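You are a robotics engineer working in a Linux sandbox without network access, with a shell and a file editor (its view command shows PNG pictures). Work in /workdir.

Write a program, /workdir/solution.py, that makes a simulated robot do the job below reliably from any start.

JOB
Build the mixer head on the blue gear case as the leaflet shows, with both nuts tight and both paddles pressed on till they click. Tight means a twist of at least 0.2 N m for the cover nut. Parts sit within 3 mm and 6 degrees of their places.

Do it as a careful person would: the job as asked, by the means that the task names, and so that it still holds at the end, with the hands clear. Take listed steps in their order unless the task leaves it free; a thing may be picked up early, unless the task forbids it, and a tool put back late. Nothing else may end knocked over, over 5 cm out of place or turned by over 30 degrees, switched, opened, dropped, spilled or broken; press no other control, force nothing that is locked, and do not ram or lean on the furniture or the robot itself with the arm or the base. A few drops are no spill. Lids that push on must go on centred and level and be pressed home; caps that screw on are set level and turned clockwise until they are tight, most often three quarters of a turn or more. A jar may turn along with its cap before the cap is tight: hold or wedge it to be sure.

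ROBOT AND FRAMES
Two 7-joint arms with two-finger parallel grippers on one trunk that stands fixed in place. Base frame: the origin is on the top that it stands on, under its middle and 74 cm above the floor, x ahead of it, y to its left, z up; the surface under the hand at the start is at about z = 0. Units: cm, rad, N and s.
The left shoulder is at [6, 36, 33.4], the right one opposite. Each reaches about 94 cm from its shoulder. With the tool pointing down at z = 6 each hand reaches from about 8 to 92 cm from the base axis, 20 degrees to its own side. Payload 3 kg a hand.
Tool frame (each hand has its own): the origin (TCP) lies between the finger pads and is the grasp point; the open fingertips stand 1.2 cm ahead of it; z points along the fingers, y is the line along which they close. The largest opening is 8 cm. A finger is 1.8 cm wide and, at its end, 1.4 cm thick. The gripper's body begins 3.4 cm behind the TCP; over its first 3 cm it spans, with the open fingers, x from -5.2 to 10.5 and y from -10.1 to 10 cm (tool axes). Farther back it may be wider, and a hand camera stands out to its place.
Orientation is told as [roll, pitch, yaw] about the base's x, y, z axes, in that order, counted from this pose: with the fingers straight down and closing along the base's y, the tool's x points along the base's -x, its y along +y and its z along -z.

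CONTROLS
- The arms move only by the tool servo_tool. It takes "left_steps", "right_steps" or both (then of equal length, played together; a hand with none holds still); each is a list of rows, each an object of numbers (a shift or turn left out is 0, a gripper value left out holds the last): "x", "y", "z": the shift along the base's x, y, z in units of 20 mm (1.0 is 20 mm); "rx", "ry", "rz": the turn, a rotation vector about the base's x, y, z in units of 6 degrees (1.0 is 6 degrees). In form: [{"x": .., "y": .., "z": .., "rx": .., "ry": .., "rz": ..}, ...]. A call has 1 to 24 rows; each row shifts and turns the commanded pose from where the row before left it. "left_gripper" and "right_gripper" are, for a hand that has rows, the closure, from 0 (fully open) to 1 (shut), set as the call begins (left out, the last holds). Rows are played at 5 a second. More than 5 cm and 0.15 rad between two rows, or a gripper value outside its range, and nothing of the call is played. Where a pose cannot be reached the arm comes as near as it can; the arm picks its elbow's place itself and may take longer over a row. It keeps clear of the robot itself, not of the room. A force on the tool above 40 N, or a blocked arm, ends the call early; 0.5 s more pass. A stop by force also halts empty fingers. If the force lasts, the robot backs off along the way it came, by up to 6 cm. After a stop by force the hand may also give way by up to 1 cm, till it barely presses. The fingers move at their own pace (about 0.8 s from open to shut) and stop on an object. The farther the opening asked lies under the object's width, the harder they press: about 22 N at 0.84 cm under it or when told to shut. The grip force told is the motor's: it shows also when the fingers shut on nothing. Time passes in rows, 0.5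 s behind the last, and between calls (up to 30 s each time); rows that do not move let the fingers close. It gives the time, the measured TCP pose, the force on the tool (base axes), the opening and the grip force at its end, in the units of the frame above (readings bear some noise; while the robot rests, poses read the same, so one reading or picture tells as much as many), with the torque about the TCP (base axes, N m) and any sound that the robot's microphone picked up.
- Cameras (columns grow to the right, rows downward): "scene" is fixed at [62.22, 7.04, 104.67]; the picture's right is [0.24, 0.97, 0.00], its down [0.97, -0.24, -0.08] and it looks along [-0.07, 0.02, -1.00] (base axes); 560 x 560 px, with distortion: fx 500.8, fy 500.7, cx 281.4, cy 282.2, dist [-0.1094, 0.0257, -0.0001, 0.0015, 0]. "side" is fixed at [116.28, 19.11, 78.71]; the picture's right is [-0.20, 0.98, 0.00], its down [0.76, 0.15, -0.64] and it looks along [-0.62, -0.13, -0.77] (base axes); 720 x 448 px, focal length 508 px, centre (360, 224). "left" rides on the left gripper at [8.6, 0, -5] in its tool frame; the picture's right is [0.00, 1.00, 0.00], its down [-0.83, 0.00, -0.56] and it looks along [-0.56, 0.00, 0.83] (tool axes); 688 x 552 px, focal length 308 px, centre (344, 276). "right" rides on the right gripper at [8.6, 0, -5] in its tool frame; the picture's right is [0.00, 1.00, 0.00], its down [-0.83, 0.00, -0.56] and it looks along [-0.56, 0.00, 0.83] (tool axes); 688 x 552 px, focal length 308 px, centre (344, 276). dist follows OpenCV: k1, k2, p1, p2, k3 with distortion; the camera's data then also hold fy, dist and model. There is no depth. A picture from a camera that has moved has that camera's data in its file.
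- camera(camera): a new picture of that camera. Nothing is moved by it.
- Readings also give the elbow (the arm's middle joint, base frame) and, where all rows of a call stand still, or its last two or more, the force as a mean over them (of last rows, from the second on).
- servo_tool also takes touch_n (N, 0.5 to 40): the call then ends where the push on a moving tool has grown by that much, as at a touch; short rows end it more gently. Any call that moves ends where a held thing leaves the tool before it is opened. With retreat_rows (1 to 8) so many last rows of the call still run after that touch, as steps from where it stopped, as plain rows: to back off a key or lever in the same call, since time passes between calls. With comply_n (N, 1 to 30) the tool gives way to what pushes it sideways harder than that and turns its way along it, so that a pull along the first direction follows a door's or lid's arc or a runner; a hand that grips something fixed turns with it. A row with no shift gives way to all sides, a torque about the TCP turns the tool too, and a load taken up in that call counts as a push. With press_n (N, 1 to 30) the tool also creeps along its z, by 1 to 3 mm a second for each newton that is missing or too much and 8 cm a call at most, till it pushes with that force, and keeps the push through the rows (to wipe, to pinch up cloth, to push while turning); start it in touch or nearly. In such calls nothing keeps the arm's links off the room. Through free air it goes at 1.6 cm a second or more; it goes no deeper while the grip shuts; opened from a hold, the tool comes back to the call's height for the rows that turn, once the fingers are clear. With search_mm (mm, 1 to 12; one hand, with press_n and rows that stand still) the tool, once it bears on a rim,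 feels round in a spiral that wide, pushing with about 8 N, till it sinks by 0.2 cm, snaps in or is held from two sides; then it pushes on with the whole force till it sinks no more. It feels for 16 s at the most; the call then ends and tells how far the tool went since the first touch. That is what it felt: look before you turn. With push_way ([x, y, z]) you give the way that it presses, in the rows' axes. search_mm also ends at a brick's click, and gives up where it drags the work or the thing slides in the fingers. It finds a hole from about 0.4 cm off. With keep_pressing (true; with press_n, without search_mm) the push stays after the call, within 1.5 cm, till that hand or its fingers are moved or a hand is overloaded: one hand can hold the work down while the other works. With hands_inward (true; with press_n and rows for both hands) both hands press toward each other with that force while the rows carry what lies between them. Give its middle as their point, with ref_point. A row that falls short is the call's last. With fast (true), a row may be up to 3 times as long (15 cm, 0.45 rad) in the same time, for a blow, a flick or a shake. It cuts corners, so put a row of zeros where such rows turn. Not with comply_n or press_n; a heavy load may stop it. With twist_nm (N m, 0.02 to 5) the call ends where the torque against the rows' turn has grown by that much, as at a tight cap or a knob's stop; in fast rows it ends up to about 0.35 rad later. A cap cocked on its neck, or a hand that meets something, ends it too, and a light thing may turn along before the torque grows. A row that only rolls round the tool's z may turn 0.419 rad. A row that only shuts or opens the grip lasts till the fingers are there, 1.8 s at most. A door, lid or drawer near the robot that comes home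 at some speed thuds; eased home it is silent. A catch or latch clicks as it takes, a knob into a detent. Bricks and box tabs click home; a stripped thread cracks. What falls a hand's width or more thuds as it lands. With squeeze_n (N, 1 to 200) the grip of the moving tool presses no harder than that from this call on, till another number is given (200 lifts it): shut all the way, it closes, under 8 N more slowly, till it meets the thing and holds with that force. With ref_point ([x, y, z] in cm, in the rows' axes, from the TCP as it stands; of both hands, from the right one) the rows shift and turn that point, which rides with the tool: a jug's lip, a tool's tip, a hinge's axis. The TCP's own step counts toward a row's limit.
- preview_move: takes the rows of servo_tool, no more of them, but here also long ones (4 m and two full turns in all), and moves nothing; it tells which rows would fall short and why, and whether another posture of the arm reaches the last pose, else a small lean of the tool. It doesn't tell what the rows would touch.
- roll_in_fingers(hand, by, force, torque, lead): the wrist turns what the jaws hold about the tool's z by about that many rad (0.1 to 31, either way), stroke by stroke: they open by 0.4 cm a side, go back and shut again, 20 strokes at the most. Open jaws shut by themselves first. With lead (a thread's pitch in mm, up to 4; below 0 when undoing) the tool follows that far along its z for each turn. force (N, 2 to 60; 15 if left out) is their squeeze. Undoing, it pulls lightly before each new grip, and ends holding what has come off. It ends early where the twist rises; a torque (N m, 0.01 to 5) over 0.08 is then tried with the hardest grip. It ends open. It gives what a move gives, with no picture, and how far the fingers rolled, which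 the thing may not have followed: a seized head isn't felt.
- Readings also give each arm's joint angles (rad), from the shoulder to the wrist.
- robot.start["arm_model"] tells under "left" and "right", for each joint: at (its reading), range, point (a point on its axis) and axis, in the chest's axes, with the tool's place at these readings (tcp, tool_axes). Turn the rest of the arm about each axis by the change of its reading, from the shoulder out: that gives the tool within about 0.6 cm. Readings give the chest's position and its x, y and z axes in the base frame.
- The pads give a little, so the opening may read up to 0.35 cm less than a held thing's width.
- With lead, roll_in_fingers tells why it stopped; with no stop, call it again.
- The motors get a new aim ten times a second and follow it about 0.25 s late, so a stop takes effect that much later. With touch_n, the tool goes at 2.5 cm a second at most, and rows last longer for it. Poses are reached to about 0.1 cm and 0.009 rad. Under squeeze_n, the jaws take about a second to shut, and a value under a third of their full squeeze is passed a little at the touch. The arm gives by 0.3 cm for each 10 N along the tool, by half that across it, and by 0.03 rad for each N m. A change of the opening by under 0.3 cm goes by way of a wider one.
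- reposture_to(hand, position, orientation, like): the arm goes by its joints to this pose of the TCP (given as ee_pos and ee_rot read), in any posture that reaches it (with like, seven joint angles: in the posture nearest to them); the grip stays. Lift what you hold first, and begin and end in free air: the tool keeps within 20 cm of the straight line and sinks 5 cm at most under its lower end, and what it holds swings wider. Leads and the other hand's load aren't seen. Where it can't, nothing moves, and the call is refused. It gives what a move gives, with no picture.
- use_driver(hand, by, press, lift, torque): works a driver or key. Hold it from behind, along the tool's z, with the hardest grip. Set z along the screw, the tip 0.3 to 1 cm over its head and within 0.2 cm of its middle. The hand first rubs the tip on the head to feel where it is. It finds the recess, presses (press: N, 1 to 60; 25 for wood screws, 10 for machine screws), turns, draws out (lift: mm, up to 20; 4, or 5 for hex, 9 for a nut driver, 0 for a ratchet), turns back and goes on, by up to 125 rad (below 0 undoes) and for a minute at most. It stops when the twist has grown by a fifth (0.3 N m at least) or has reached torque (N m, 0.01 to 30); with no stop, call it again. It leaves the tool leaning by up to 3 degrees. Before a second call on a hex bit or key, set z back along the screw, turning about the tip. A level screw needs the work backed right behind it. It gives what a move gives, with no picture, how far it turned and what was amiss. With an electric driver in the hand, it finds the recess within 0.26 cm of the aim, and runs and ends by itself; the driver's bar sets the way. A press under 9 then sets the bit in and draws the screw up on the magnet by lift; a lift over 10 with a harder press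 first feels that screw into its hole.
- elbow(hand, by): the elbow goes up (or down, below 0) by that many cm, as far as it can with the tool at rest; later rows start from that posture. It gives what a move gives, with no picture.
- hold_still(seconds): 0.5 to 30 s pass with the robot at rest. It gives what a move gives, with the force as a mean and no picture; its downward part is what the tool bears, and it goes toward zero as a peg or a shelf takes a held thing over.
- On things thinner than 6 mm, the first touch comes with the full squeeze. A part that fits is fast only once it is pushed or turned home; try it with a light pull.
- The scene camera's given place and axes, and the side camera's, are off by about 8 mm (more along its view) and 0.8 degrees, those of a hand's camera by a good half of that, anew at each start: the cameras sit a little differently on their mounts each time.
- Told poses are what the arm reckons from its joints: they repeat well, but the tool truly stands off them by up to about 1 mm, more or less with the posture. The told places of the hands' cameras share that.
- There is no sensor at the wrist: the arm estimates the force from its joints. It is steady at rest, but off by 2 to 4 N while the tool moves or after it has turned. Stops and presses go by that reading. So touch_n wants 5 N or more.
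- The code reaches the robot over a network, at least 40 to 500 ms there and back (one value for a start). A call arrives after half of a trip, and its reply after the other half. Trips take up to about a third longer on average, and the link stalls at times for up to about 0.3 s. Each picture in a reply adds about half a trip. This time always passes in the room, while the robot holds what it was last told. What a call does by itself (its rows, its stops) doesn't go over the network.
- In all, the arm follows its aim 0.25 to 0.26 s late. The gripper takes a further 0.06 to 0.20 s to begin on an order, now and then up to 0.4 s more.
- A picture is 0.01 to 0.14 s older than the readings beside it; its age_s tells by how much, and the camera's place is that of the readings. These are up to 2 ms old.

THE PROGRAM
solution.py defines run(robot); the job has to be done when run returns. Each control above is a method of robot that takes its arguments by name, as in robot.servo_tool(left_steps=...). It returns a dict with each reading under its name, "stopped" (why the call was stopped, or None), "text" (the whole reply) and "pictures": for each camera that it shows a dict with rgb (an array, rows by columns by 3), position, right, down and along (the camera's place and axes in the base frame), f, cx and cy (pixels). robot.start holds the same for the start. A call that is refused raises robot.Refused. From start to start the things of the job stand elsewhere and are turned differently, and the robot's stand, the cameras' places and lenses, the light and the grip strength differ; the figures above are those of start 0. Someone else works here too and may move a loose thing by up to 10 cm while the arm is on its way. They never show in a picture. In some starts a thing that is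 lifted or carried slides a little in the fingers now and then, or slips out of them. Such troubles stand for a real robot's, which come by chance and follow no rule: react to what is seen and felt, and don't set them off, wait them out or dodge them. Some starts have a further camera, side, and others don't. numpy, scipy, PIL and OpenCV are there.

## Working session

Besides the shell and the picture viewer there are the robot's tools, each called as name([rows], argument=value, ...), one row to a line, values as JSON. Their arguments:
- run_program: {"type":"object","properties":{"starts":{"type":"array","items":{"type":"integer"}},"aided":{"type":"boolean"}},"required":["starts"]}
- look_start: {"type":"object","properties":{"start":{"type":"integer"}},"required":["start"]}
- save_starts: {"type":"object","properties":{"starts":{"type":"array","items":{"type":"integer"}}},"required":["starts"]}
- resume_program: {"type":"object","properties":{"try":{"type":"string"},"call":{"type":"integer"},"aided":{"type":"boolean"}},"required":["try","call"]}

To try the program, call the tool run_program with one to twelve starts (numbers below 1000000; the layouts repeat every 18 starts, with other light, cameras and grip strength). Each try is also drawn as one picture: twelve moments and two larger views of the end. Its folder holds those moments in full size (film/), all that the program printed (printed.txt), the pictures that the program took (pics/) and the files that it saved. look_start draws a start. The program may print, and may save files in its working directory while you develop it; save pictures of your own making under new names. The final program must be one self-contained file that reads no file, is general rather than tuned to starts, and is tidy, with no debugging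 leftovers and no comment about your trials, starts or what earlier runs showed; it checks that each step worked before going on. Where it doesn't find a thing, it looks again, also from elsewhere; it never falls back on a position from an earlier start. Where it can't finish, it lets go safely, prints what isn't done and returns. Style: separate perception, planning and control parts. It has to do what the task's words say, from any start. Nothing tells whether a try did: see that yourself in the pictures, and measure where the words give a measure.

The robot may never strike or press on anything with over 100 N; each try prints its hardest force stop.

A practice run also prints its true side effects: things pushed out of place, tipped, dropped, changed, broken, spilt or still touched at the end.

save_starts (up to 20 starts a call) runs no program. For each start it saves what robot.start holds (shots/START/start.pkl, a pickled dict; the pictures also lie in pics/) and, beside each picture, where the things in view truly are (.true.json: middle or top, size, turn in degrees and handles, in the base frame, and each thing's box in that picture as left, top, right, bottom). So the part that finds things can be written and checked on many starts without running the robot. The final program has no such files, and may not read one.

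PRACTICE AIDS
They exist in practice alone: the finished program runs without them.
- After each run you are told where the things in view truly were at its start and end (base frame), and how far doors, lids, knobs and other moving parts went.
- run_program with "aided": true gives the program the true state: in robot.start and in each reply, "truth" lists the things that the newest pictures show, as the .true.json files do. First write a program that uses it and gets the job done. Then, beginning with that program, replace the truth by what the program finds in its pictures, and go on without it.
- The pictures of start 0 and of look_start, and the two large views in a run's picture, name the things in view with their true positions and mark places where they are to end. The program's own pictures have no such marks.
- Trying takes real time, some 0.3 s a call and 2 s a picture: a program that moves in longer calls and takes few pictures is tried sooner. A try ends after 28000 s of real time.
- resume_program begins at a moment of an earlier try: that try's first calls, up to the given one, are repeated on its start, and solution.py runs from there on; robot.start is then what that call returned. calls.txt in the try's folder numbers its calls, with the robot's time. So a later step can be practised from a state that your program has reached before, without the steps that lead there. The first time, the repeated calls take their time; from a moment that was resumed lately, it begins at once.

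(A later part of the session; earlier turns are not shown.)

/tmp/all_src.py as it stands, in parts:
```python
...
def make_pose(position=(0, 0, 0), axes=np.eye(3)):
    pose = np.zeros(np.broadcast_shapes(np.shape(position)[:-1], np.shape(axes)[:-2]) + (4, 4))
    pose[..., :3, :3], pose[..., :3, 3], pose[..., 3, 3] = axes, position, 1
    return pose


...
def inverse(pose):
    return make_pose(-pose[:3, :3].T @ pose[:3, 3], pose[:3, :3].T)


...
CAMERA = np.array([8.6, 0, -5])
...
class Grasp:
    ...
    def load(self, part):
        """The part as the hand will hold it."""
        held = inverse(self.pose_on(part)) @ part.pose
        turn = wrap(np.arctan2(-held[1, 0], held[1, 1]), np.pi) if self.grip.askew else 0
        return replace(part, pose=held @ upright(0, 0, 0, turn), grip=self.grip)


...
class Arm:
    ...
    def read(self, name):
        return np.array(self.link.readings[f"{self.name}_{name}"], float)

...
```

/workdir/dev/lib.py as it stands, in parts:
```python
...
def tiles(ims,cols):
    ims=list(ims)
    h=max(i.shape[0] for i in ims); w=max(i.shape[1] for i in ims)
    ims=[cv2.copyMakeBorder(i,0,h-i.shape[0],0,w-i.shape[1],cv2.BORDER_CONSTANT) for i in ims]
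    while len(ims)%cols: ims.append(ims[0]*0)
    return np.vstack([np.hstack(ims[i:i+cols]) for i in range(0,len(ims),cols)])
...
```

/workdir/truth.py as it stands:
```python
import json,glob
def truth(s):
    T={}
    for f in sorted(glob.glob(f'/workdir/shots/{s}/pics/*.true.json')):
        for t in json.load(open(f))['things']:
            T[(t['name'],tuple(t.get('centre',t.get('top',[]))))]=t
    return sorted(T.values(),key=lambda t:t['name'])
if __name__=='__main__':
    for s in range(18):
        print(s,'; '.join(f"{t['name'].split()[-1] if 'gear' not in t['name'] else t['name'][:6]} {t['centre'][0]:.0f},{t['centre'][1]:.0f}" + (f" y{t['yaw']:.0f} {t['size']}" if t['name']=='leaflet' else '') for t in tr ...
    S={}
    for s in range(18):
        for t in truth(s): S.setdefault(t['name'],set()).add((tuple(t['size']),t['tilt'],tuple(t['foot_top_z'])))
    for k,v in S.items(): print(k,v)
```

```bash
cd /workdir && for s in 2 10 13 14 17; do echo == $s; grep -E "SETBACK|STOP|PREVIEW|searched|found|PLAN.*[0-9]$" runs/021_start$s/printed.txt | cut -c1-220; done
```

```text
== 2
#84 177s found 14 missing []
   #109 PREVIEW left hand would fall short: row 9, 10 (row 9: the arm would meet the robot's body; short by 1.5 cm and 0.0 rad; no clear posture reaches the last pose from here; it does with the tool turned by [-0.20
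   #110 PREVIEW left hand would fall short: row 9, 10 (row 9: the arm would meet the robot's body; short by 1.5 cm and 0.0 rad; no clear posture reaches the last pose from here; it does with the tool turned by [-0.20
   #111 PREVIEW left hand would fall short: row 8, 9 (row 8: the arm would meet the robot's body; short by 1.5 cm and 0.0 rad; no clear posture reaches the last pose from here; it does with the tool turned by [-0.209
   #112 PREVIEW left hand would fall short: row 7, 8 (row 7: the arm would meet the robot's body; short by 1.5 cm and 0.0 rad; no clear posture reaches the last pose from here; it does with the tool turned by [-0.209
   #113 PREVIEW left hand would fall short: row 4, 5, 8, 9 (row 4: the arm would meet the other arm; short by 1.3 cm and 0.017 rad; no clear posture reaches the last pose from here; it does with the tool turned by [-
   #114 PREVIEW left hand would fall short: row 9, 10 (row 9: the arm would meet the robot's body; short by 1.7 cm and 0.0 rad; no clear posture reaches the last pose from here; it does with the tool turned by [-0.20
   #115 PREVIEW left hand would fall short: row 8, 9 (row 8: the arm would meet the robot's body; short by 2.6 cm and 0.785 rad; no clear posture reaches the last pose from here; it does with the tool turned by [-0.2
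   #116 PREVIEW left hand would fall short: row 7, 8 (row 7: the arm would meet the robot's body; short by 2.5 cm and 0.122 rad; no clear posture reaches the last pose from here; it does with the tool turned by [-0.2
   #117 PREVIEW left hand would fall short: row 7, 8 (row 7: the arm would meet the robot's body; short by 1.6 cm and 0.0 rad; no clear posture reaches the last pose from here; it does with the tool turned by [-0.209
   #118 PREVIEW left hand would fall short: row 8, 9 (row 8: the arm would meet the robot's body; short by 2.8 cm and 0.175 rad; no clear posture reaches the last pose from here; it does with the tool turned by [-0.2
   #119 PREVIEW left hand would fall short: row 8, 9 (row 8: the arm would meet the robot's body; short by 2.6 cm and 0.175 rad; no clear posture reaches the last pose from here; it does with the tool turned by [-0.2
   #120 PREVIEW left hand would fall short: row 7, 8 (row 7: the arm would meet the robot's body; short by 1.9 cm and 0.0 rad; no clear posture reaches the last pose from here; it does with the tool turned by [-0.209
#120 292s SETBACK the left arm finds no way to [ 20. -24.   8.]
   #121 PREVIEW left hand would fall short: row 5, 6 (row 5: the arm would meet the other arm; short by 1.2 cm and 0.035 rad; another posture of the arm reaches the last pose)
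   #122 PREVIEW left hand would fall short: row 5, 6 (row 5: the arm would meet the other arm; short by 1.2 cm and 0.035 rad; another posture of the arm reaches the last pose)
   #123 PREVIEW left hand would fall short: row 5, 6 (row 5: the arm would meet the other arm; short by 1.2 cm and 0.035 rad; another posture of the arm reaches the last pose)
   #124 PREVIEW left hand would fall short: row 5, 6, 7 (row 5: the arm would meet the other arm; short by 1.1 cm and 0.035 rad; another posture of the arm reaches the last pose)
   #125 PREVIEW left hand would fall short: row 5 (row 5: the arm would meet the other arm; short by 1.2 cm and 0.0 rad; another posture of the arm reaches the last pose)
   #126 PREVIEW left hand would fall short: row 4, 5, 6 (row 4: the arm would meet the other arm; short by 1.3 cm and 0.0 rad; another posture of the arm reaches the last pose)
   #127 PREVIEW left hand would fall short: row 5, 6, 7 (row 5: the arm would meet the other arm; short by 0.9 cm and 0.035 rad; another posture of the arm reaches the last pose)
   #128 PREVIEW left hand would fall short: row 6 (row 6: the arm would meet the other arm; short by 1.0 cm and 0.052 rad; another posture of the arm reaches the last pose)
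   #129 PREVIEW left hand would fall short: row 5, 6, 7 (row 5: the arm would meet the other arm; short by 1.2 cm and 0.035 rad; another posture of the arm reaches the last pose)
   #130 PREVIEW left hand would fall short: row 5, 6, 7 (row 5: the arm would meet the other arm; short by 1.5 cm and 0.035 rad; another posture of the arm reaches the last pose)
   #131 PREVIEW left hand would fall short: row 6 (row 6: the arm would meet the other arm; short by 0.9 cm and 0.017 rad; another posture of the arm reaches the last pose)
   #132 PREVIEW left hand would fall short: row 6 (row 6: the arm would meet the other arm; short by 1.3 cm and 0.07 rad; another posture of the arm reaches the last pose)
   #136 PREVIEW left hand would fall short: row 5, 6 (row 5: the arm would meet the other arm; short by 1.2 cm and 0.035 rad; another posture of the arm reaches the last pose)
   #137 PREVIEW left hand would fall short: row 5, 6 (row 5: the arm would meet the other arm; short by 1.2 cm and 0.035 rad; another posture of the arm reaches the last pose)
   #138 PREVIEW left hand would fall short: row 5, 6 (row 5: the arm would meet the other arm; short by 1.2 cm and 0.035 rad; another posture of the arm reaches the last pose)
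   #139 PREVIEW left hand would fall short: row 5, 6, 7 (row 5: the arm would meet the other arm; short by 1.1 cm and 0.035 rad; another posture of the arm reaches the last pose)
   #140 PREVIEW left hand would fall short: row 5 (row 5: the arm would meet the other arm; short by 1.2 cm and 0.0 rad; another posture of the arm reaches the last pose)
   #141 PREVIEW left hand would fall short: row 4, 5, 6 (row 4: the arm would meet the other arm; short by 1.3 cm and 0.0 rad; another posture of the arm reaches the last pose)
   #142 PREVIEW left hand would fall short: row 5, 6, 7 (row 5: the arm would meet the other arm; short by 0.9 cm and 0.035 rad; another posture of the arm reaches the last pose)
   #143 PREVIEW left hand would fall short: row 6 (row 6: the arm would meet the other arm; short by 1.0 cm and 0.052 rad; another posture of the arm reaches the last pose)
   #144 PREVIEW left hand would fall short: row 5, 6, 7 (row 5: the arm would meet the other arm; short by 1.2 cm and 0.035 rad; another posture of the arm reaches the last pose)
   #145 PREVIEW left hand would fall short: row 5, 6, 7 (row 5: the arm would meet the other arm; short by 1.5 cm and 0.035 rad; another posture of the arm reaches the last pose)
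   #146 PREVIEW left hand would fall short: row 6 (row 6: the arm would meet the other arm; short by 0.9 cm and 0.017 rad; another posture of the arm reaches the last pose)
   #147 PREVIEW left hand would fall short: row 6 (row 6: the arm would meet the other arm; short by 1.3 cm and 0.07 rad; another posture of the arm reaches the last pose)
#147 310s SETBACK the left arm finds no way to [ 20. -24.  10.]
   #148 PREVIEW left hand would fall short: row 5, 6 (row 5: the arm would meet the other arm; short by 1.2 cm and 0.0 rad; another posture of the arm reaches the last pose)
   #149 PREVIEW left hand would fall short: row 5, 6 (row 5: the arm would meet the other arm; short by 1.2 cm and 0.0 rad; another posture of the arm reaches the last pose)
   #150 PREVIEW left hand would fall short: row 5, 6 (row 5: the arm would meet the other arm; short by 1.2 cm and 0.0 rad; another posture of the arm reaches the last pose)
   #151 PREVIEW left hand would fall short: row 5 (row 5: the arm would meet the other arm; short by 1.2 cm and 0.0 rad; another posture of the arm reaches the last pose)
   #152 PREVIEW left hand would fall short: row 5, 6, 7 (row 5: the arm would meet the other arm; short by 1.1 cm and 0.017 rad; another posture of the arm reaches the last pose)
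   #153 PREVIEW left hand would fall short: row 4, 5, 6 (row 4: the arm would meet the other arm; short by 1.3 cm and 0.0 rad; another posture of the arm reaches the last pose)
   #154 PREVIEW left hand would fall short: row 5, 6, 7 (row 5: the arm would meet the other arm; short by 0.8 cm and 0.0 rad; another posture of the arm reaches the last pose)
   #155 PREVIEW left hand would fall short: row 6 (row 6: the arm would meet the other arm; short by 1.0 cm and 0.017 rad; another posture of the arm reaches the last pose)
   #156 PREVIEW left hand would fall short: row 4, 5, 6 (row 4: the arm would meet the other arm; short by 1.1 cm and 0.017 rad; another posture of the arm reaches the last pose)
   #157 PREVIEW left hand would fall short: row 5, 6, 7 (row 5: the arm would meet the other arm; short by 1.5 cm and 0.017 rad; another posture of the arm reaches the last pose)
   #158 PREVIEW left hand would fall short: row 6 (row 6: the arm would meet the other arm; short by 0.9 cm and 0.0 rad; another posture of the arm reaches the last pose)
   #159 PREVIEW left hand would fall short: row 6 (row 6: the arm would meet the other arm; short by 1.3 cm and 0.017 rad; another posture of the arm reaches the last pose)
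   #163 PREVIEW left hand would fall short: row 5, 6 (row 5: the arm would meet the other arm; short by 1.2 cm and 0.0 rad; another posture of the arm reaches the last pose)
   #164 PREVIEW left hand would fall short: row 5, 6 (row 5: the arm would meet the other arm; short by 1.2 cm and 0.0 rad; another posture of the arm reaches the last pose)
   #165 PREVIEW left hand would fall short: row 5, 6 (row 5: the arm would meet the other arm; short by 1.2 cm and 0.0 rad; another posture of the arm reaches the last pose)
   #166 PREVIEW left hand would fall short: row 5 (row 5: the arm would meet the other arm; short by 1.2 cm and 0.0 rad; another posture of the arm reaches the last pose)
   #167 PREVIEW left hand would fall short: row 5, 6, 7 (row 5: the arm would meet the other arm; short by 1.1 cm and 0.017 rad; another posture of the arm reaches the last pose)
   #168 PREVIEW left hand would fall short: row 4, 5, 6 (row 4: the arm would meet the other arm; short by 1.3 cm and 0.0 rad; another posture of the arm reaches the last pose)
   #169 PREVIEW left hand would fall short: row 5, 6, 7 (row 5: the arm would meet the other arm; short by 0.8 cm and 0.0 rad; another posture of the arm reaches the last pose)
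   #170 PREVIEW left hand would fall short: row 6 (row 6: the arm would meet the other arm; short by 1.0 cm and 0.017 rad; another posture of the arm reaches the last pose)
   #171 PREVIEW left hand would fall short: row 4, 5, 6 (row 4: the arm would meet the other arm; short by 1.0 cm and 0.017 rad; another posture of the arm reaches the last pose)
   #172 PREVIEW left hand would fall short: row 5, 6, 7 (row 5: the arm would meet the other arm; short by 1.5 cm and 0.017 rad; another posture of the arm reaches the last pose)
   #173 PREVIEW left hand would fall short: row 6 (row 6: the arm would meet the other arm; short by 0.9 cm and 0.0 rad; another posture of the arm reaches the last pose)
   #174 PREVIEW left hand would fall short: row 6, 7 (row 6: the arm would meet the other arm; short by 1.2 cm and 0.017 rad; another posture of the arm reaches the last pose)
#174 327s SETBACK the left arm finds no way to [ 20. -24.  10.]
   #175 PREVIEW left hand would fall short: row 5, 6, 7 (row 5: the arm would meet the robot's body; short by 2.0 cm and 0.07 rad; no clear posture reaches the last pose from here; it does with the tool turned by [-0
   #176 PREVIEW left hand would fall short: row 5, 6, 7 (row 5: the arm would meet the robot's body; short by 2.0 cm and 0.07 rad; no clear posture reaches the last pose from here; it does with the tool turned by [-0
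   #177 PREVIEW left hand would fall short: row 5, 6, 7 (row 5: the arm would meet the robot's body; short by 2.0 cm and 0.07 rad; no clear posture reaches the last pose from here; it does with the tool turned by [-0
   #178 PREVIEW left hand would fall short: row 6, 7 (row 6: the arm would meet the robot's body; short by 2.9 cm and 0.0 rad; no clear posture reaches the last pose from here; it does with the tool turned by [-0.489
   #179 PREVIEW left hand would fall short: row 5, 6, 7, 8 (row 5: the arm would meet the other arm; short by 1.2 cm and 0.035 rad; no clear posture reaches the last pose from here; it does with the tool turned by [-
   #180 PREVIEW left hand would fall short: row 4, 7, 8 (row 4: the arm would meet the other arm; short by 1.2 cm and 0.017 rad; no clear posture reaches the last pose from here; it does with the tool turned by [-0.4
   #181 PREVIEW left hand would fall short: row 6, 7, 8 (row 6: the arm would meet the other arm; short by 0.4 cm and 0.017 rad; no clear posture reaches the last pose from here; it does with the tool turned by [-0.4
   #182 PREVIEW left hand would fall short: row 6, 7 (row 6: the arm would meet the robot's body; short by 1.4 cm and 0.105 rad; no clear posture reaches the last pose from here; it does with the tool turned by [-0.4
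   #183 PREVIEW left hand would fall short: row 5, 6, 7 (row 5: the arm would meet the robot's body; short by 2.1 cm and 0.07 rad; no clear posture reaches the last pose from here; it does with the tool turned by [-0
   #184 PREVIEW left hand would fall short: row 5, 6, 7, 8 (row 5: the arm would meet the other arm; short by 1.1 cm and 0.035 rad; no clear posture reaches the last pose from here; it does with the tool turned by [-
   #185 PREVIEW left hand would fall short: row 7, 8 (row 7: the arm would meet the robot's body; short by 1.5 cm and 0.052 rad; no clear posture reaches the last pose from here; it does with the tool turned by [-0.4
   #186 PREVIEW left hand would fall short: row 6, 7 (row 6: the arm would meet the robot's body; short by 1.6 cm and 0.122 rad; no clear posture reaches the last pose from here; it does with the tool turned by [-0.4
   #190 PREVIEW left hand would fall short: row 5, 6, 7 (row 5: the arm would meet the robot's body; short by 2.0 cm and 0.07 rad; no clear posture reaches the last pose from here; it does with the tool turned by [-0
   #191 PREVIEW left hand would fall short: row 5, 6, 7 (row 5: the arm would meet the robot's body; short by 2.0 cm and 0.07 rad; no clear posture reaches the last pose from here; it does with the tool turned by [-0
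   #192 PREVIEW left hand would fall short: row 5, 6, 7 (row 5: the arm would meet the robot's body; short by 2.0 cm and 0.07 rad; no clear posture reaches the last pose from here; it does with the tool turned by [-0
   #193 PREVIEW left hand would fall short: row 6, 7 (row 6: the arm would meet the robot's body; short by 2.9 cm and 0.0 rad; no clear posture reaches the last pose from here; it does with the tool turned by [-0.489
   #194 PREVIEW left hand would fall short: row 5, 6, 7, 8 (row 5: the arm would meet the other arm; short by 1.2 cm and 0.035 rad; no clear posture reaches the last pose from here; it does with the tool turned by [-
   #195 PREVIEW left hand would fall short: row 4, 7, 8 (row 4: the arm would meet the other arm; short by 1.2 cm and 0.017 rad; no clear posture reaches the last pose from here; it does with the tool turned by [-0.4
   #196 PREVIEW left hand would fall short: row 6, 7, 8 (row 6: the arm would meet the other arm; short by 0.4 cm and 0.017 rad; no clear posture reaches the last pose from here; it does with the tool turned by [-0.4
   #197 PREVIEW left hand would fall short: row 6, 7 (row 6: the arm would meet the robot's body; short by 1.4 cm and 0.105 rad; no clear posture reaches the last pose from here; it does with the tool turned by [-0.4
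   #198 PREVIEW left hand would fall short: row 5, 6, 7 (row 5: the arm would meet the robot's body; short by 2.1 cm and 0.07 rad; no clear posture reaches the last pose from here; it does with the tool turned by [-0
   #199 PREVIEW left hand would fall short: row 5, 6, 7, 8 (row 5: the arm would meet the other arm; short by 1.1 cm and 0.035 rad; no clear posture reaches the last pose from here; it does with the tool turned by [-
   #200 PREVIEW left hand would fall short: row 7, 8 (row 7: the arm would meet the robot's body; short by 1.5 cm and 0.052 rad; no clear posture reaches the last pose from here; it does with the tool turned by [-0.4
   #201 PREVIEW left hand would fall short: row 6, 7 (row 6: the arm would meet the robot's body; short by 1.6 cm and 0.122 rad; no clear posture reaches the last pose from here; it does with the tool turned by [-0.4
#201 343s SETBACK the left arm finds no way to [ 20. -24.   6.]
#201 343s PLAN bronze bush [ 19.61 -24.3    0.76] left yaw 0.98 lean 0.61 cost 3.3 0
#288 517s PLAN planet gear [ 8.08 -7.12  2.75] left yaw 5.89 lean 0.61 cost 3.8 0
#323 578s PLAN sealing ring [ 7.85 20.54  0.4 ] left yaw 4.32 lean 0.61 cost 5.1 0
   #334 STOP stopped in row 15 (left hand): the held thing left the tool; the commanded pose is now the measured one []
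#334 602s SETBACK the left arm didn't get through (stopped in row 15 (left hand): the held thing left the tool; the commanded pose is now the measured one)
#348 624s searched [14.64  8.74  5.83] missing [] [11.76 12.18  0.4 ] 0.0
#567 1100s PLAN shaft seal [ 57.42 -13.49   0.45] right yaw 2.75 lean -0.35 cost 1.8 0
   #617 STOP  ['heard: snap']
   #636 STOP  ['heard: snap']
== 10
#85 144s found 14 missing []
#166 406s PLAN planet gear [ 11.58 -11.85   2.75] left yaw 2.95 lean -0.35 cost 1.9 0
#318 746s PLAN cover nut [83.69 15.82  0.9 ] left yaw 0.00 lean -0.17 cost 1.3 0
   #441 STOP stopped in row 7 (right hand): the held thing left the tool; the commanded pose is now the measured one []
#441 1019s SETBACK the right arm didn't get through (stopped in row 7 (right hand): the held thing left the tool; the commanded pose is now the measured one)
#452 1034s searched [ 73.52 -13.41  10.13] missing [] [ 73.69 -13.51   0.45] 0.0
#470 1072s PLAN mixing paddle [ 47.84 -10.36   0.9 ] right yaw 1.42 lean -0.44 cost 4.6 0
   #499 STOP stopped in row 7 (right hand): the force on the tool passed its limit at 40 N (the readings are from after the []
#499 1138s SETBACK the right arm didn't get through (stopped in row 7 (right hand): the force on the tool passed its limit at 40 N (the readings are from after the stop); the commanded pose is now the measured one)
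#510 1155s searched [34.4  -1.18  1.49] missing [] [32.56 -1.7   3.61] 0.0
   #525 STOP  ['heard: snap']
#529 1194s PLAN mixing paddle [ 83.99 -12.45   3.61] right yaw -0.74 lean -0.35 cost 2.2 0
   #562 STOP stopped in row 15 (right hand): the force on the tool changed by as much as was asked; the commanded pose now  ['heard: snap']
== 13
#82 114s found 14 missing []
   #207 STOP stopped in row 5 (right hand): the force on the tool passed its limit at 40 N (the readings are from after the []
#207 441s SETBACK the right arm didn't get through (stopped in row 5 (right hand): the force on the tool passed its limit at 40 N (the readings are from after the stop); the commanded pose is now the measured one)
#465 961s PLAN shaft seal [41.77 16.49  0.45] right yaw 4.12 lean 0.35 cost 5.1 0
   #515 STOP  ['heard: snap']
#519 1052s PLAN mixing paddle [82.41  8.25  3.61] left yaw -3.50 lean 0.17 cost 2.0 0
   #555 STOP stopped in row 15 (left hand): the force on the tool changed by as much as was asked; the commanded pose now l ['heard: snap']
== 14
#88 198s found 14 missing []
#100 258s SETBACK the bronze bush has slid in the fingers
#130 311s PLAN bronze bush [ 3.85 -8.96  0.76] right yaw 2.16 lean -0.44 cost 4.5 0
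#157 366s searched [ 3.85 -8.96  0.76] missing [] [10.18 -9.09  0.76] 0.0
#157 366s SETBACK the bronze bush isn't where it was
#157 366s PLAN bronze bush [10.18 -9.09  0.76] right yaw 2.75 lean -0.35 cost 1.9 0
#186 413s SETBACK the bronze bush has slid in the fingers
#536 1091s PLAN mixing paddle [ 68.32 -14.05   0.86] right yaw 1.53 lean -0.35 cost 5.0 0
   #573 STOP  ['heard: snap']
#577 1170s PLAN mixing paddle [83.31 -3.78  3.61] right yaw -2.87 lean 0.35 cost 1.7 0
   #609 STOP  ['heard: snap']
== 17
#88 213s found 14 missing []
#123 307s searched [76.43 17.41  0.76] missing [] [66.71 16.74  0.76] 0.0
#123 307s SETBACK the bronze bush isn't where it was
#143 344s PLAN sun gear [88.32  5.78  1.85] left yaw 2.75 lean 0.61 cost 5.4 0
#231 520s PLAN sealing ring [87.3  -8.45  0.4 ] right yaw 2.36 lean 0.44 cost 3.7 0
   #501 STOP  ['heard: snap']
   #522 STOP  ['heard: snap']
```

```bash
cd /workdir && show(){ awk -v a=$2 -v b=$3 '{n=$1; sub(/#/,"",n); if(n+0>=a && n+0<=b) print}' runs/021_start$1/printed.txt | cut -c1-200; echo; }; show 10 470 512; show 13 190 235; show 14 88 130; show 14 157 200; sed -n '495,503p' runs/021_start10/calls.txt; sed -n '200,210p' runs/021_start13/calls.txt; ls runs/021_start10/pics | sed -n '200,240p' | tr '\n' ' '
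```

```text
#470 1072s inspect shaft seal [ 0.    0.01 -0.06] [-0.  0.  0.] proud -0.06 0.75
#470 1072s FITTED shaft seal
#470 1072s PLAN mixing paddle [ 47.84 -10.36   0.9 ] right yaw 1.42 lean -0.44 cost 4.6 0
#473 1080s seen mixing paddle [48.4  -6.76  1.51] moved [0.02 0.08 0.  ] score 0.65
#475 1083s seen mixing paddle [48.41 -6.86  1.6 ] moved [ 0.02 -0.1   0.09] score 0.64
#477 1089s grip 4.51 41.7 off (array([-0.02,  0.1 ,  0.08]), array([0., 0., 0.]))
#478 1089s held [-4.79  0.    2.51] [-0.01 -0.06 -0.  ] 0.63
#483 1105s hold [-0.15  0.04  0.  ] 0.7 [ 0.04 -0.01 -0.03] [ 0. -0.  0.] 0.71 px 0.3
#488 1116s PLAN mixing paddle [31.01 -1.99  3.61] right yaw -4.19 lean 0.00 cost 0.0 None
#491 1122s seen mixing paddle [31.05 -1.79  0.  ] moved [0.04 0.2  0.  ] score 0.61
#493 1124s seen mixing paddle [31.05 -1.82  0.  ] moved [ 0.   -0.03  0.  ] score 0.57
#495 1130s grip 0.54 41.8 off (array([0.05, 0.  , 0.  ]), array([0., 0., 0.]))
#496 1130s held [-0.01  0.    6.9 ] [-0.05  0.04  0.  ] 0.6
   #499 STOP stopped in row 7 (right hand): the force on the tool passed its limit at 40 N (the readings are from after the []
#499 1138s SETBACK the right arm didn't get through (stopped in row 7 (right hand): the force on the tool passed its limit at 40 N (the readings are from after the stop); the commanded pose is now the
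#510 1155s searched [34.4  -1.18  1.49] missing [] [32.56 -1.7   3.61] 0.0
#510 1155s PLAN mixing paddle [32.56 -1.7   3.61] right yaw -3.68 lean 0.00 cost 0.0 None

#196 421s seen sealing ring [ 9.4  13.16  0.  ] moved [-0.04 -0.11  0.  ] score 0.55
#198 423s seen sealing ring [ 9.39 13.16  0.  ] moved [-0.01  0.    0.  ] score 0.59
#200 427s grip 0.6 21.2 off (array([-0.02,  0.06,  0.  ]), array([-0.,  0., -0.]))
#201 427s held [-0.06 -6.28  1.46] [ 0.04 -0.01 -0.03] 0.64
#205 435s hold [0.01 0.03 0.02] 0.53 [ 0.01 -0.01 -0.03] [-0.  0. -0.] 0.55 px 1.6
#205 435s case [0.05 0.04 0.03] lag [-0.01  0.06  0.01]
   #207 STOP stopped in row 5 (right hand): the force on the tool passed its limit at 40 N (the readings are from after the []
#207 441s SETBACK the right arm didn't get through (stopped in row 5 (right hand): the force on the tool passed its limit at 40 N (the readings are from after the stop); the commanded pose is now the 
#212 454s hold [ 0.08 -0.05  0.02] 0.48 [0.02 0.02 0.01] [-0.01  0.   -0.  ] 0.6 px 1.2
#217 464s PLAN sealing ring [ 24.88 -18.03   0.4 ] right yaw 5.50 lean 0.00 cost 4.2 None
#220 468s seen sealing ring [ 24.82 -18.1    0.  ] moved [-0.06 -0.07  0.  ] score 0.69
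#222 470s seen sealing ring [ 24.87 -18.11   0.  ] moved [ 0.05 -0.01  0.  ] score 0.54
#224 474s grip 0.57 21.1 off (array([-0.06,  0.  ,  0.08]), array([-0.,  0., -0.]))
#225 474s held [-0.04 -6.29  1.56] [-0.03 -0.06 -0.01] 0.59
#229 482s hold [ 0.01 -0.    0.02] 0.56 [ 0.1   0.03 -0.1 ] [-0.01  0.01  0.  ] 0.59 px 3.4
#229 482s case [ 0.04 -0.02  0.02] lag [-0.05  0.02  0.  ]
#231 488s lower -0.1 [-0.01  0.02] [0.3 0.1 0. ]
#235 492s inspect sealing ring [ 0.01  0.02 -0.02] [-0.  0. -0.] proud 0.01 0.71
#235 492s FITTED sealing ring
#235 492s PLAN gear cover [60.23  5.87  1.12] right yaw 2.55 lean 0.00 cost 2.6 None

#88 198s found 14 missing []
#88 198s PLAN bronze bush [31.34 -8.51  0.76] left yaw 0.20 lean 0.00 cost 4.7 None
#91 215s seen bronze bush [31.41 -8.42  0.  ] moved [0.07 0.09 0.  ] score 0.85
#93 247s seen bronze bush [31.43 -8.42  0.  ] moved [0.02 0.   0.  ] score 0.79
#95 252s grip 1.25 34.2 off (array([-0.  , -0.01,  0.11]), array([-0.,  0., -0.]))
#96 252s held [-0.01  0.    1.76] [0.02 0.03 0.  ] 0.72
#100 258s hold [ 0.01 -0.02  0.  ] 0.35 [-0.04 -0.02  0.26] [0.   0.02 0.  ] 0.73 px 5.4
#100 258s SETBACK the bronze bush has slid in the fingers
#107 275s hold [-0.05  0.04  0.  ] 0.81 [-0.01 -0.    0.01] [0. 0. 0.] 0.81 px 0.1
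#112 283s PLAN bronze bush [ 33.05 -13.95   0.76] left yaw 0.20 lean 0.00 cost 3.1 None
#115 287s seen bronze bush [ 32.89 -14.02   0.  ] moved [-0.16 -0.07  0.  ] score 0.84
#117 289s seen bronze bush [ 32.93 -14.02   0.  ] moved [0.04 0.   0.  ] score 0.8
#119 294s grip 1.25 34.3 off (array([-0.03, -0.04,  0.04]), array([-0.,  0.,  0.]))
#120 294s held [-0.05  0.    1.69] [ 0.02  0.02 -0.  ] 0.71
#124 301s hold [0.09 0.02 0.  ] 0.59 [-0.18 -0.01  0.18] [0.   0.02 0.  ] 0.69 px 1.0
#124 301s case [0.02 0.   0.01] lag [-0.02 -0.03  0.01]
#126 306s lower 0.08 [-0.03 -0.01] [ 0.4 -0.5  0.8]
#130 311s inspect bronze bush [ 0.01 -0.    0.04] [ 0.  0. -0.] proud 0.05 0.8
#130 311s FITTED bronze bush
#130 311s PLAN bronze bush [ 3.85 -8.96  0.76] right yaw 2.16 lean -0.44 cost 4.5 0

#157 366s searched [ 3.85 -8.96  0.76] missing [] [10.18 -9.09  0.76] 0.0
#157 366s SETBACK the bronze bush isn't where it was
#157 366s PLAN bronze bush [10.18 -9.09  0.76] right yaw 2.75 lean -0.35 cost 1.9 0
#160 372s seen bronze bush [10.16 -9.08  0.  ] moved [-0.02  0.01  0.  ] score 0.65
#162 374s seen bronze bush [10.13 -9.08  0.  ] moved [-0.03 -0.    0.  ] score 0.68
#164 378s grip 1.29 34.1 off (array([ 0.01, -0.09, -0.06]), array([-0., -0., -0.]))
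#165 378s held [0.42 0.   1.79] [0.02 0.03 0.  ] 0.6
#169 386s hold [-0.04  0.01 -0.  ] 0.66 [ 0.02  0.   -0.03] [-0.   -0.01  0.  ] 0.67 px 0.3
#174 394s PLAN bronze bush [ 33.05 -13.95   0.76] right yaw 0.59 lean 0.00 cost 3.3 None
#177 400s seen bronze bush [ 33.11 -14.1    0.  ] moved [ 0.05 -0.14  0.  ] score 0.82
#179 402s seen bronze bush [ 33.17 -14.07   0.  ] moved [0.07 0.03 0.  ] score 0.71
#181 407s grip 1.25 33.6 off (array([-0.04, -0.03,  0.05]), array([ 0., -0., -0.]))
#182 407s held [-0.05  0.    1.7 ] [-0.   -0.04  0.  ] 0.69
#186 413s hold [ 0.    0.01 -0.  ] 0.37 [-0.1  -0.    0.44] [0.   0.03 0.  ] 0.74 px 9.9
#186 413s SETBACK the bronze bush has slid in the fingers
#190 420s hold [0.   0.01 0.  ] 0.69 [ 0.1   0.01 -0.11] [-0.   -0.02  0.  ] 0.77 px 0.8
#195 429s PLAN bronze bush [61.05 -5.95  0.75] right yaw 1.57 lean 0.00 cost 3.3 None
#198 434s seen bronze bush [60.84 -5.98  0.  ] moved [-0.21 -0.03  0.  ] score 0.8
#200 436s seen bronze bush [60.83 -5.97  0.  ] moved [-0.01  0.02  0.  ] score 0.61

495 1130.0 s servo_tool
496 1130.5 s camera
497 1134.6 s servo_tool
498 1135.3 s preview_move
499 1137.6 s servo_tool
500 1139.7 s servo_tool
501 1141.6 s servo_tool
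502 1142.3 s preview_move
503 1144.4 s servo_tool
200 426.8 s servo_tool
201 427.1 s camera
202 428.9 s servo_tool
203 429.3 s preview_move
204 435.1 s servo_tool
205 435.5 s camera
206 439.5 s servo_tool
207 441.4 s servo_tool
208 443.2 s servo_tool
209 443.7 s preview_move
210 448.6 s servo_tool
424_left.png 431_left.json 431_left.png 437_left.json 437_left.png 443_left.json 443_left.png 450_left.json 450_left.png 456_left.json 456_left.png 462_right.json 462_right.png 464_right.json 464_right.png 467_right.json 467_right.png 472_right.json 472_right.png 478_right.json 478_right.png 481_right.json 481_right.png 483_right.json 483_right.png 486_right.json 486_right.png 494_right.json 494_right.png 497_right.json 497_right.png 500_right.json 500_right.png 504_right.json 504_right.png 506_right.json 506_right.png 509_right.json 509_right.png 513_right.json 513_right.png 
```

```bash
cd /workdir && ls runs/021_start10/pics | grep png | tail -42 | tr '\n' ' '; grep -n camera runs/021_start10/calls.txt | tail -42 | cut -d: -f1 | tr '\n' ' '; echo; ls runs/021_start13/pics | grep png | sed -n '50,75p' | tr '\n' ' '; grep -n camera runs/021_start13/calls.txt | sed -n '45,72p' | cut -d: -f1 | tr '\n' ' '; ls runs/021_start13/pics | head -12
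```

```text
450_left.png 456_left.png 462_right.png 464_right.png 467_right.png 472_right.png 478_right.png 481_right.png 483_right.png 486_right.png 494_right.png 497_right.png 500_right.png 504_right.png 506_right.png 509_right.png 513_right.png 519_right.png 522_right.png 524_right.png 527_right.png 533_right.png 541_right.png 543_right.png 546_right.png 554_right.png 557_right.png 561_right.png 565_right.png 567_right.png 570_right.png 574_right.png 580_right.png 584_right.png 587_right.png 590_right.png 594_right.png 603_right.png 605_right.png 608_right.png 612_right.png 618_right.png 403 409 415 417 420 424 430 433 435 438 446 449 452 455 457 460 464 470 473 475 478 483 491 493 496 504 507 510 514 516 519 523 529 533 535 538 542 551 553 556 560 566 
193_left.png 200_left.png 203_left.png 205_left.png 208_left.png 213_left.png 219_left.png 227_right.png 229_right.png 232_right.png 237_right.png 245_right.png 253_right.png 255_right.png 258_right.png 263_right.png 269_right.png 272_right.png 274_right.png 277_right.png 282_right.png 289_right.png 292_right.png 295_right.png 298_right.png 302_right.png 161 165 171 174 176 179 183 189 196 198 201 205 212 220 222 225 229 235 238 240 243 247 254 257 259 262 266 272 000_left.json
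000_left.png
000_right.json
000_right.png
000_scene.json
000_scene.png
000_side.json
000_side.png
001_left.json
001_left.png
002_right.json
002_right.png
```

```bash
cd /workdir && cat > /tmp/a.py <<'E'
exec(open('/workdir/dev/lib.py').read())
import json
ims=[]
for r,n in [(10,'546_right'),(10,'554_right'),(13,'232_right'),(13,'237_right')]:
    f=f'runs/021_start{r}/pics/{n}'; im=cv2.imread(f+'.png')[::-1,::-1]; ims.append(im); j=json.load(open(f+'.json'))
    C=make_pose(j['position'],np.column_stack([j['right'],j['down'],j['along']]))
    M=make_pose(CAMERA,np.column_stack([[0,1,0],[-.829,0,-.559],[-.559,0,.829]])); T=C@inverse(M); print(r,n,T[:3,3],'x',T[:3,0],'y',T[:3,1])
cv2.imwrite('/tmp/o.png',tiles(ims,2))
E
python3 /tmp/a.py; ls runs/021_start13/film
```

```text
10 546_right [31.14 -1.9   7.04] x [ 0.52 -0.85 -0.01] y [-0.85 -0.52  0.  ]
10 554_right [41.09 -0.09 20.15] x [ 0.73 -0.68 -0.01] y [-0.68 -0.73  0.  ]
13 232_right [15.61 14.39  1.63] x [-0.19  0.98 -0.01] y [ 0.98  0.19 -0.  ]
13 237_right [44.45 -3.23  8.42] x [ 0.83  0.56 -0.  ] y [ 0.56 -0.83  0.01]
00_0s.png
01_20s.png
02_59s.png
03_89s.png
04_184s.png
05_260s.png
06_366s.png
07_454s.png
08_635s.png
09_785s.png
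10_1021s.png
11_1128s.png
```

View /tmp/o.png

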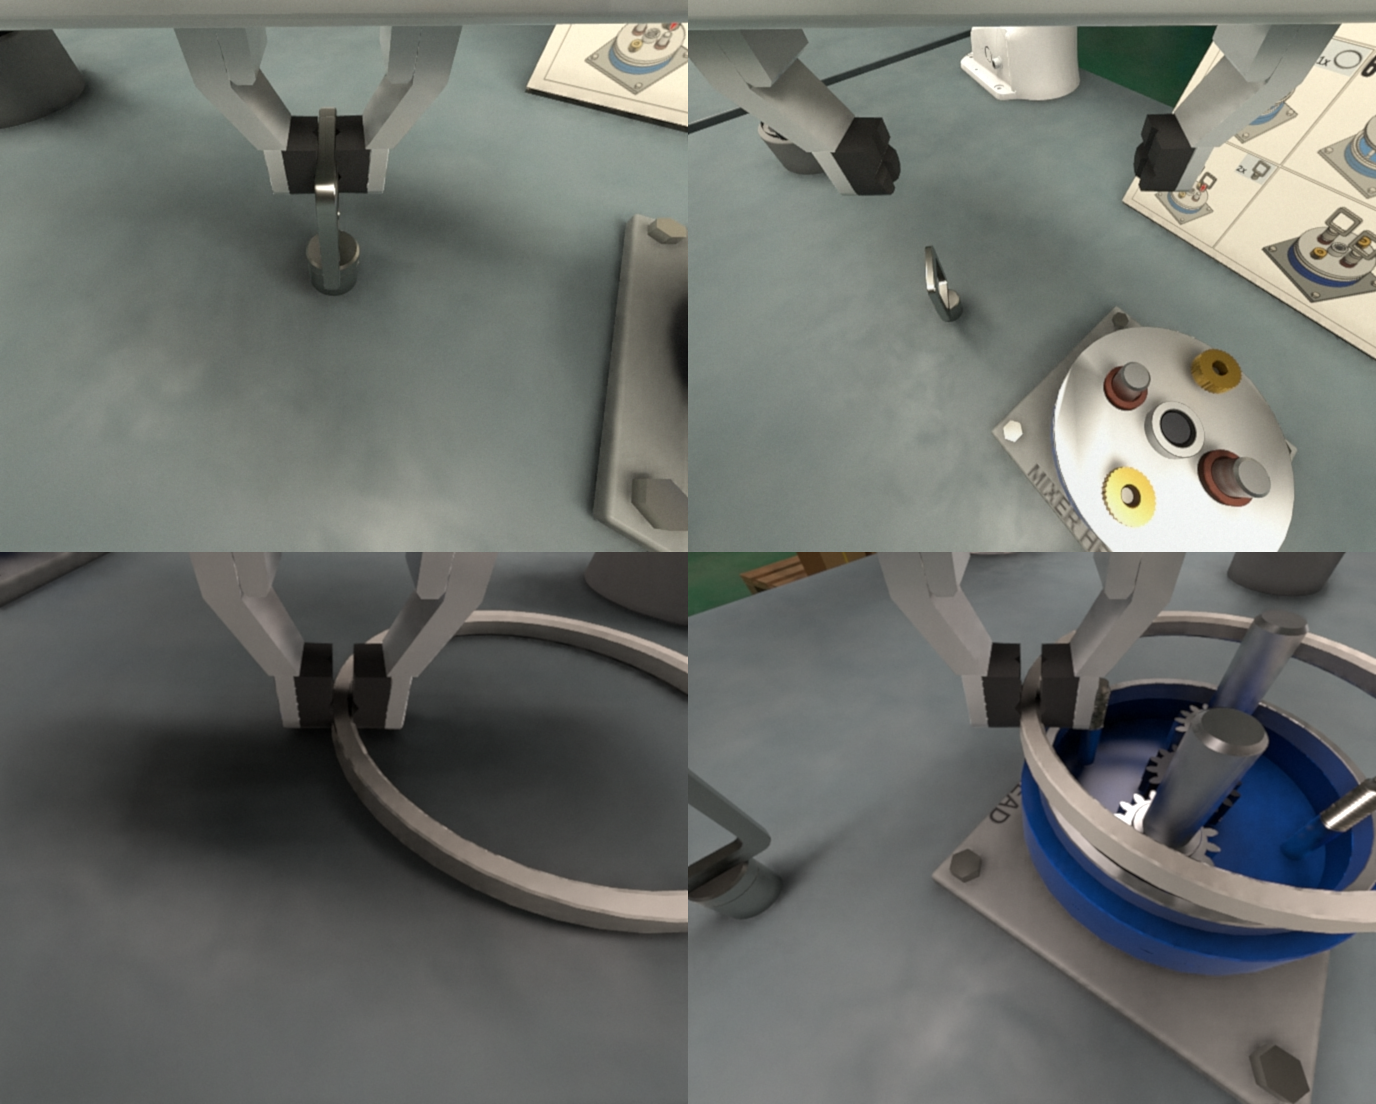

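```bash
cd /workdir && export OMP_NUM_THREADS=1 && cat dev/t6.py; /usr/bin/time -v python3 dev/t6.py 3 2>&1 | grep -E "Maximum res|Elapsed|^3" ; python3 -c "
import resource,sys,time
sys.argv=['x','3']; t=time.time()
exec(open('dev/t6.py').read()); print(resource.getrusage(0).ru_maxrss/1e3,'MB')"; grep -n "hues\|lightness\|against_table\|\.busy\|\.tones" src/*.py | cut -c1-170
```

```text
exec(open('/workdir/dev/lib.py').read())
VERB='-v' in sys.argv
_fit=Finder.fit; FITS=[]
def fit(self,kind,poses,radius,views):
    sc,p=_fit(self,kind,poses,radius,views)
    if p: FITS.append((sc,p,np.median(colours_at(apply(p.pose,p.shape.flesh),views,self.known),0),support(p.shape,p.pose,views,self.known)))
    return sc,p
Finder.fit=fit
for s in sys.argv[1:]:
    if s[0]=='-': continue
    n=int(s.split('start')[-1]); L,V,fx=surveyed(int(s) if s.isdigit() else s); t=time.time(); FITS.clear()
    b=Bench.__new__(Bench); b.fixtures=fx[:3]; b.case,b.leaflet=fx[3:]
    F=Finder([v for v in V if v.tool is not None],b.work_area(4),fx); P=F.find([PADDLE_HOLDER]+[k for k in STEPS for _ in k.seats])
    T=truth(n%18); o=[]
    def err(p): return min([norm(np.array(t['centre'])-p.middle) for t in T if t['name']==p.kind.name] or [0])
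    for p in P:
        sc,_,col,su=[f for f in FITS if f[1] is p][0]
        o.append(f"{p.kind.name[:7]} {sc:.2f}"+(f"/{su:.2f} {col}" if VERB else '')+(f" ERR {err(p):.1f} {p.middle}" if err(p)>.35 else '')+(f" tilt {tilt_of(p.pose):.2f}" if tilt_of(p.pose)>.1 else ''))
    wrong=sorted([(round(sc,2),p.kind.name[:7],str(p.middle.round())) for sc,p,_,_ in FITS if err(p)>1.5],reverse=True)[:3]
    print(s,len(P),'%.0fs'%(time.time()-t),'; '.join(sorted(o)),'\n    wrong',[(float(a),b,c) for a,b,c in wrong],flush=True)
    pickle.dump([(p.kind.name,p.pose) for p in P],open(f'/tmp/found{n}.pkl','wb'))
3 14 25s bronze  0.72; bronze  0.73; cover n 0.66; cover n 0.74; gear co 0.64; mixing  0.64; mixing  0.66 tilt 1.58; paddle  0.60; planet  0.48; planet  0.61; sealing 0.75; shaft s 0.79; shaft s 0.79; sun gea 0.54 
    wrong [(0.35, 'planet ', '[11. 10.  3.]'), (0.21, 'mixing ', '[32.  5.  4.]'), (0.19, 'planet ', '[31.  6.  2.]')]
745.28 MB
src/25_kinds.py:19:    hues: tuple                     # how much red and blue outweigh green, against the table's grey
src/25_kinds.py:20:    lightness: tuple = (-3, 3)      # its range, as a logarithm against the table's
src/30_edges.py:44:    def against_table(self):
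src/30_edges.py:53:    def hues(self):
src/30_edges.py:55:        return self.against_table[..., ::2] - self.against_table[..., 1:2]
src/30_edges.py:58:    def lightness(self):
src/30_edges.py:59:        return self.against_table.mean(-1)
src/30_edges.py:67:        return [cv2.Sobel(self.tones, cv2.CV_32F, dx, 1 - dx, scale=1 / 8) for dx in (1, 0)]
src/30_edges.py:144:        samples = cv2.remap(self.tones, taps.reshape(len(taps), -1, 2).astype(np.float32), None, cv2.INTER_LINEAR,
src/35_search.py:37:    blue = np.clip((view.hues[view.index(pixels)] @ (-0.5, 1) - 0.1) / 0.15, 0, 1) * view.shows(pixels)
src/35_search.py:51:    paper = cv2.dilate(((view.hues @ (1, -1) > 0.12) & (view.lightness > 0)).astype(np.uint8), np.ones((7, 7), np.uint8))
src/35_search.py:52:    printed = cv2.dilate(view.busy, np.ones((13, 13), np.uint8))
src/40_finder.py:4:    """The hues and the lightness that the pictures show at the points."""
src/40_finder.py:8:        samples.append(np.column_stack([view.hues[index], view.lightness[index]]))
src/40_finder.py:14:    hues, lightness, expected = colours[..., :2], colours[..., 2], np.array(kind.hues)
src/40_finder.py:15:    strength = np.clip(hues @ expected / (expected @ expected), 0.45, 1.6)
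src/40_finder.py:16:    off_hue = np.maximum(0, norm(hues - strength[..., None] * expected) - 0.08) / 0.15
src/40_finder.py:17:    return 1 / (1 + off_hue ** 2 + (lightness - np.clip(lightness, *kind.lightness)) ** 2)
src/40_finder.py:74:                edges = cv2.dilate(view.busy, np.ones((3, 3)))[view.index(view.project(fine))]
```

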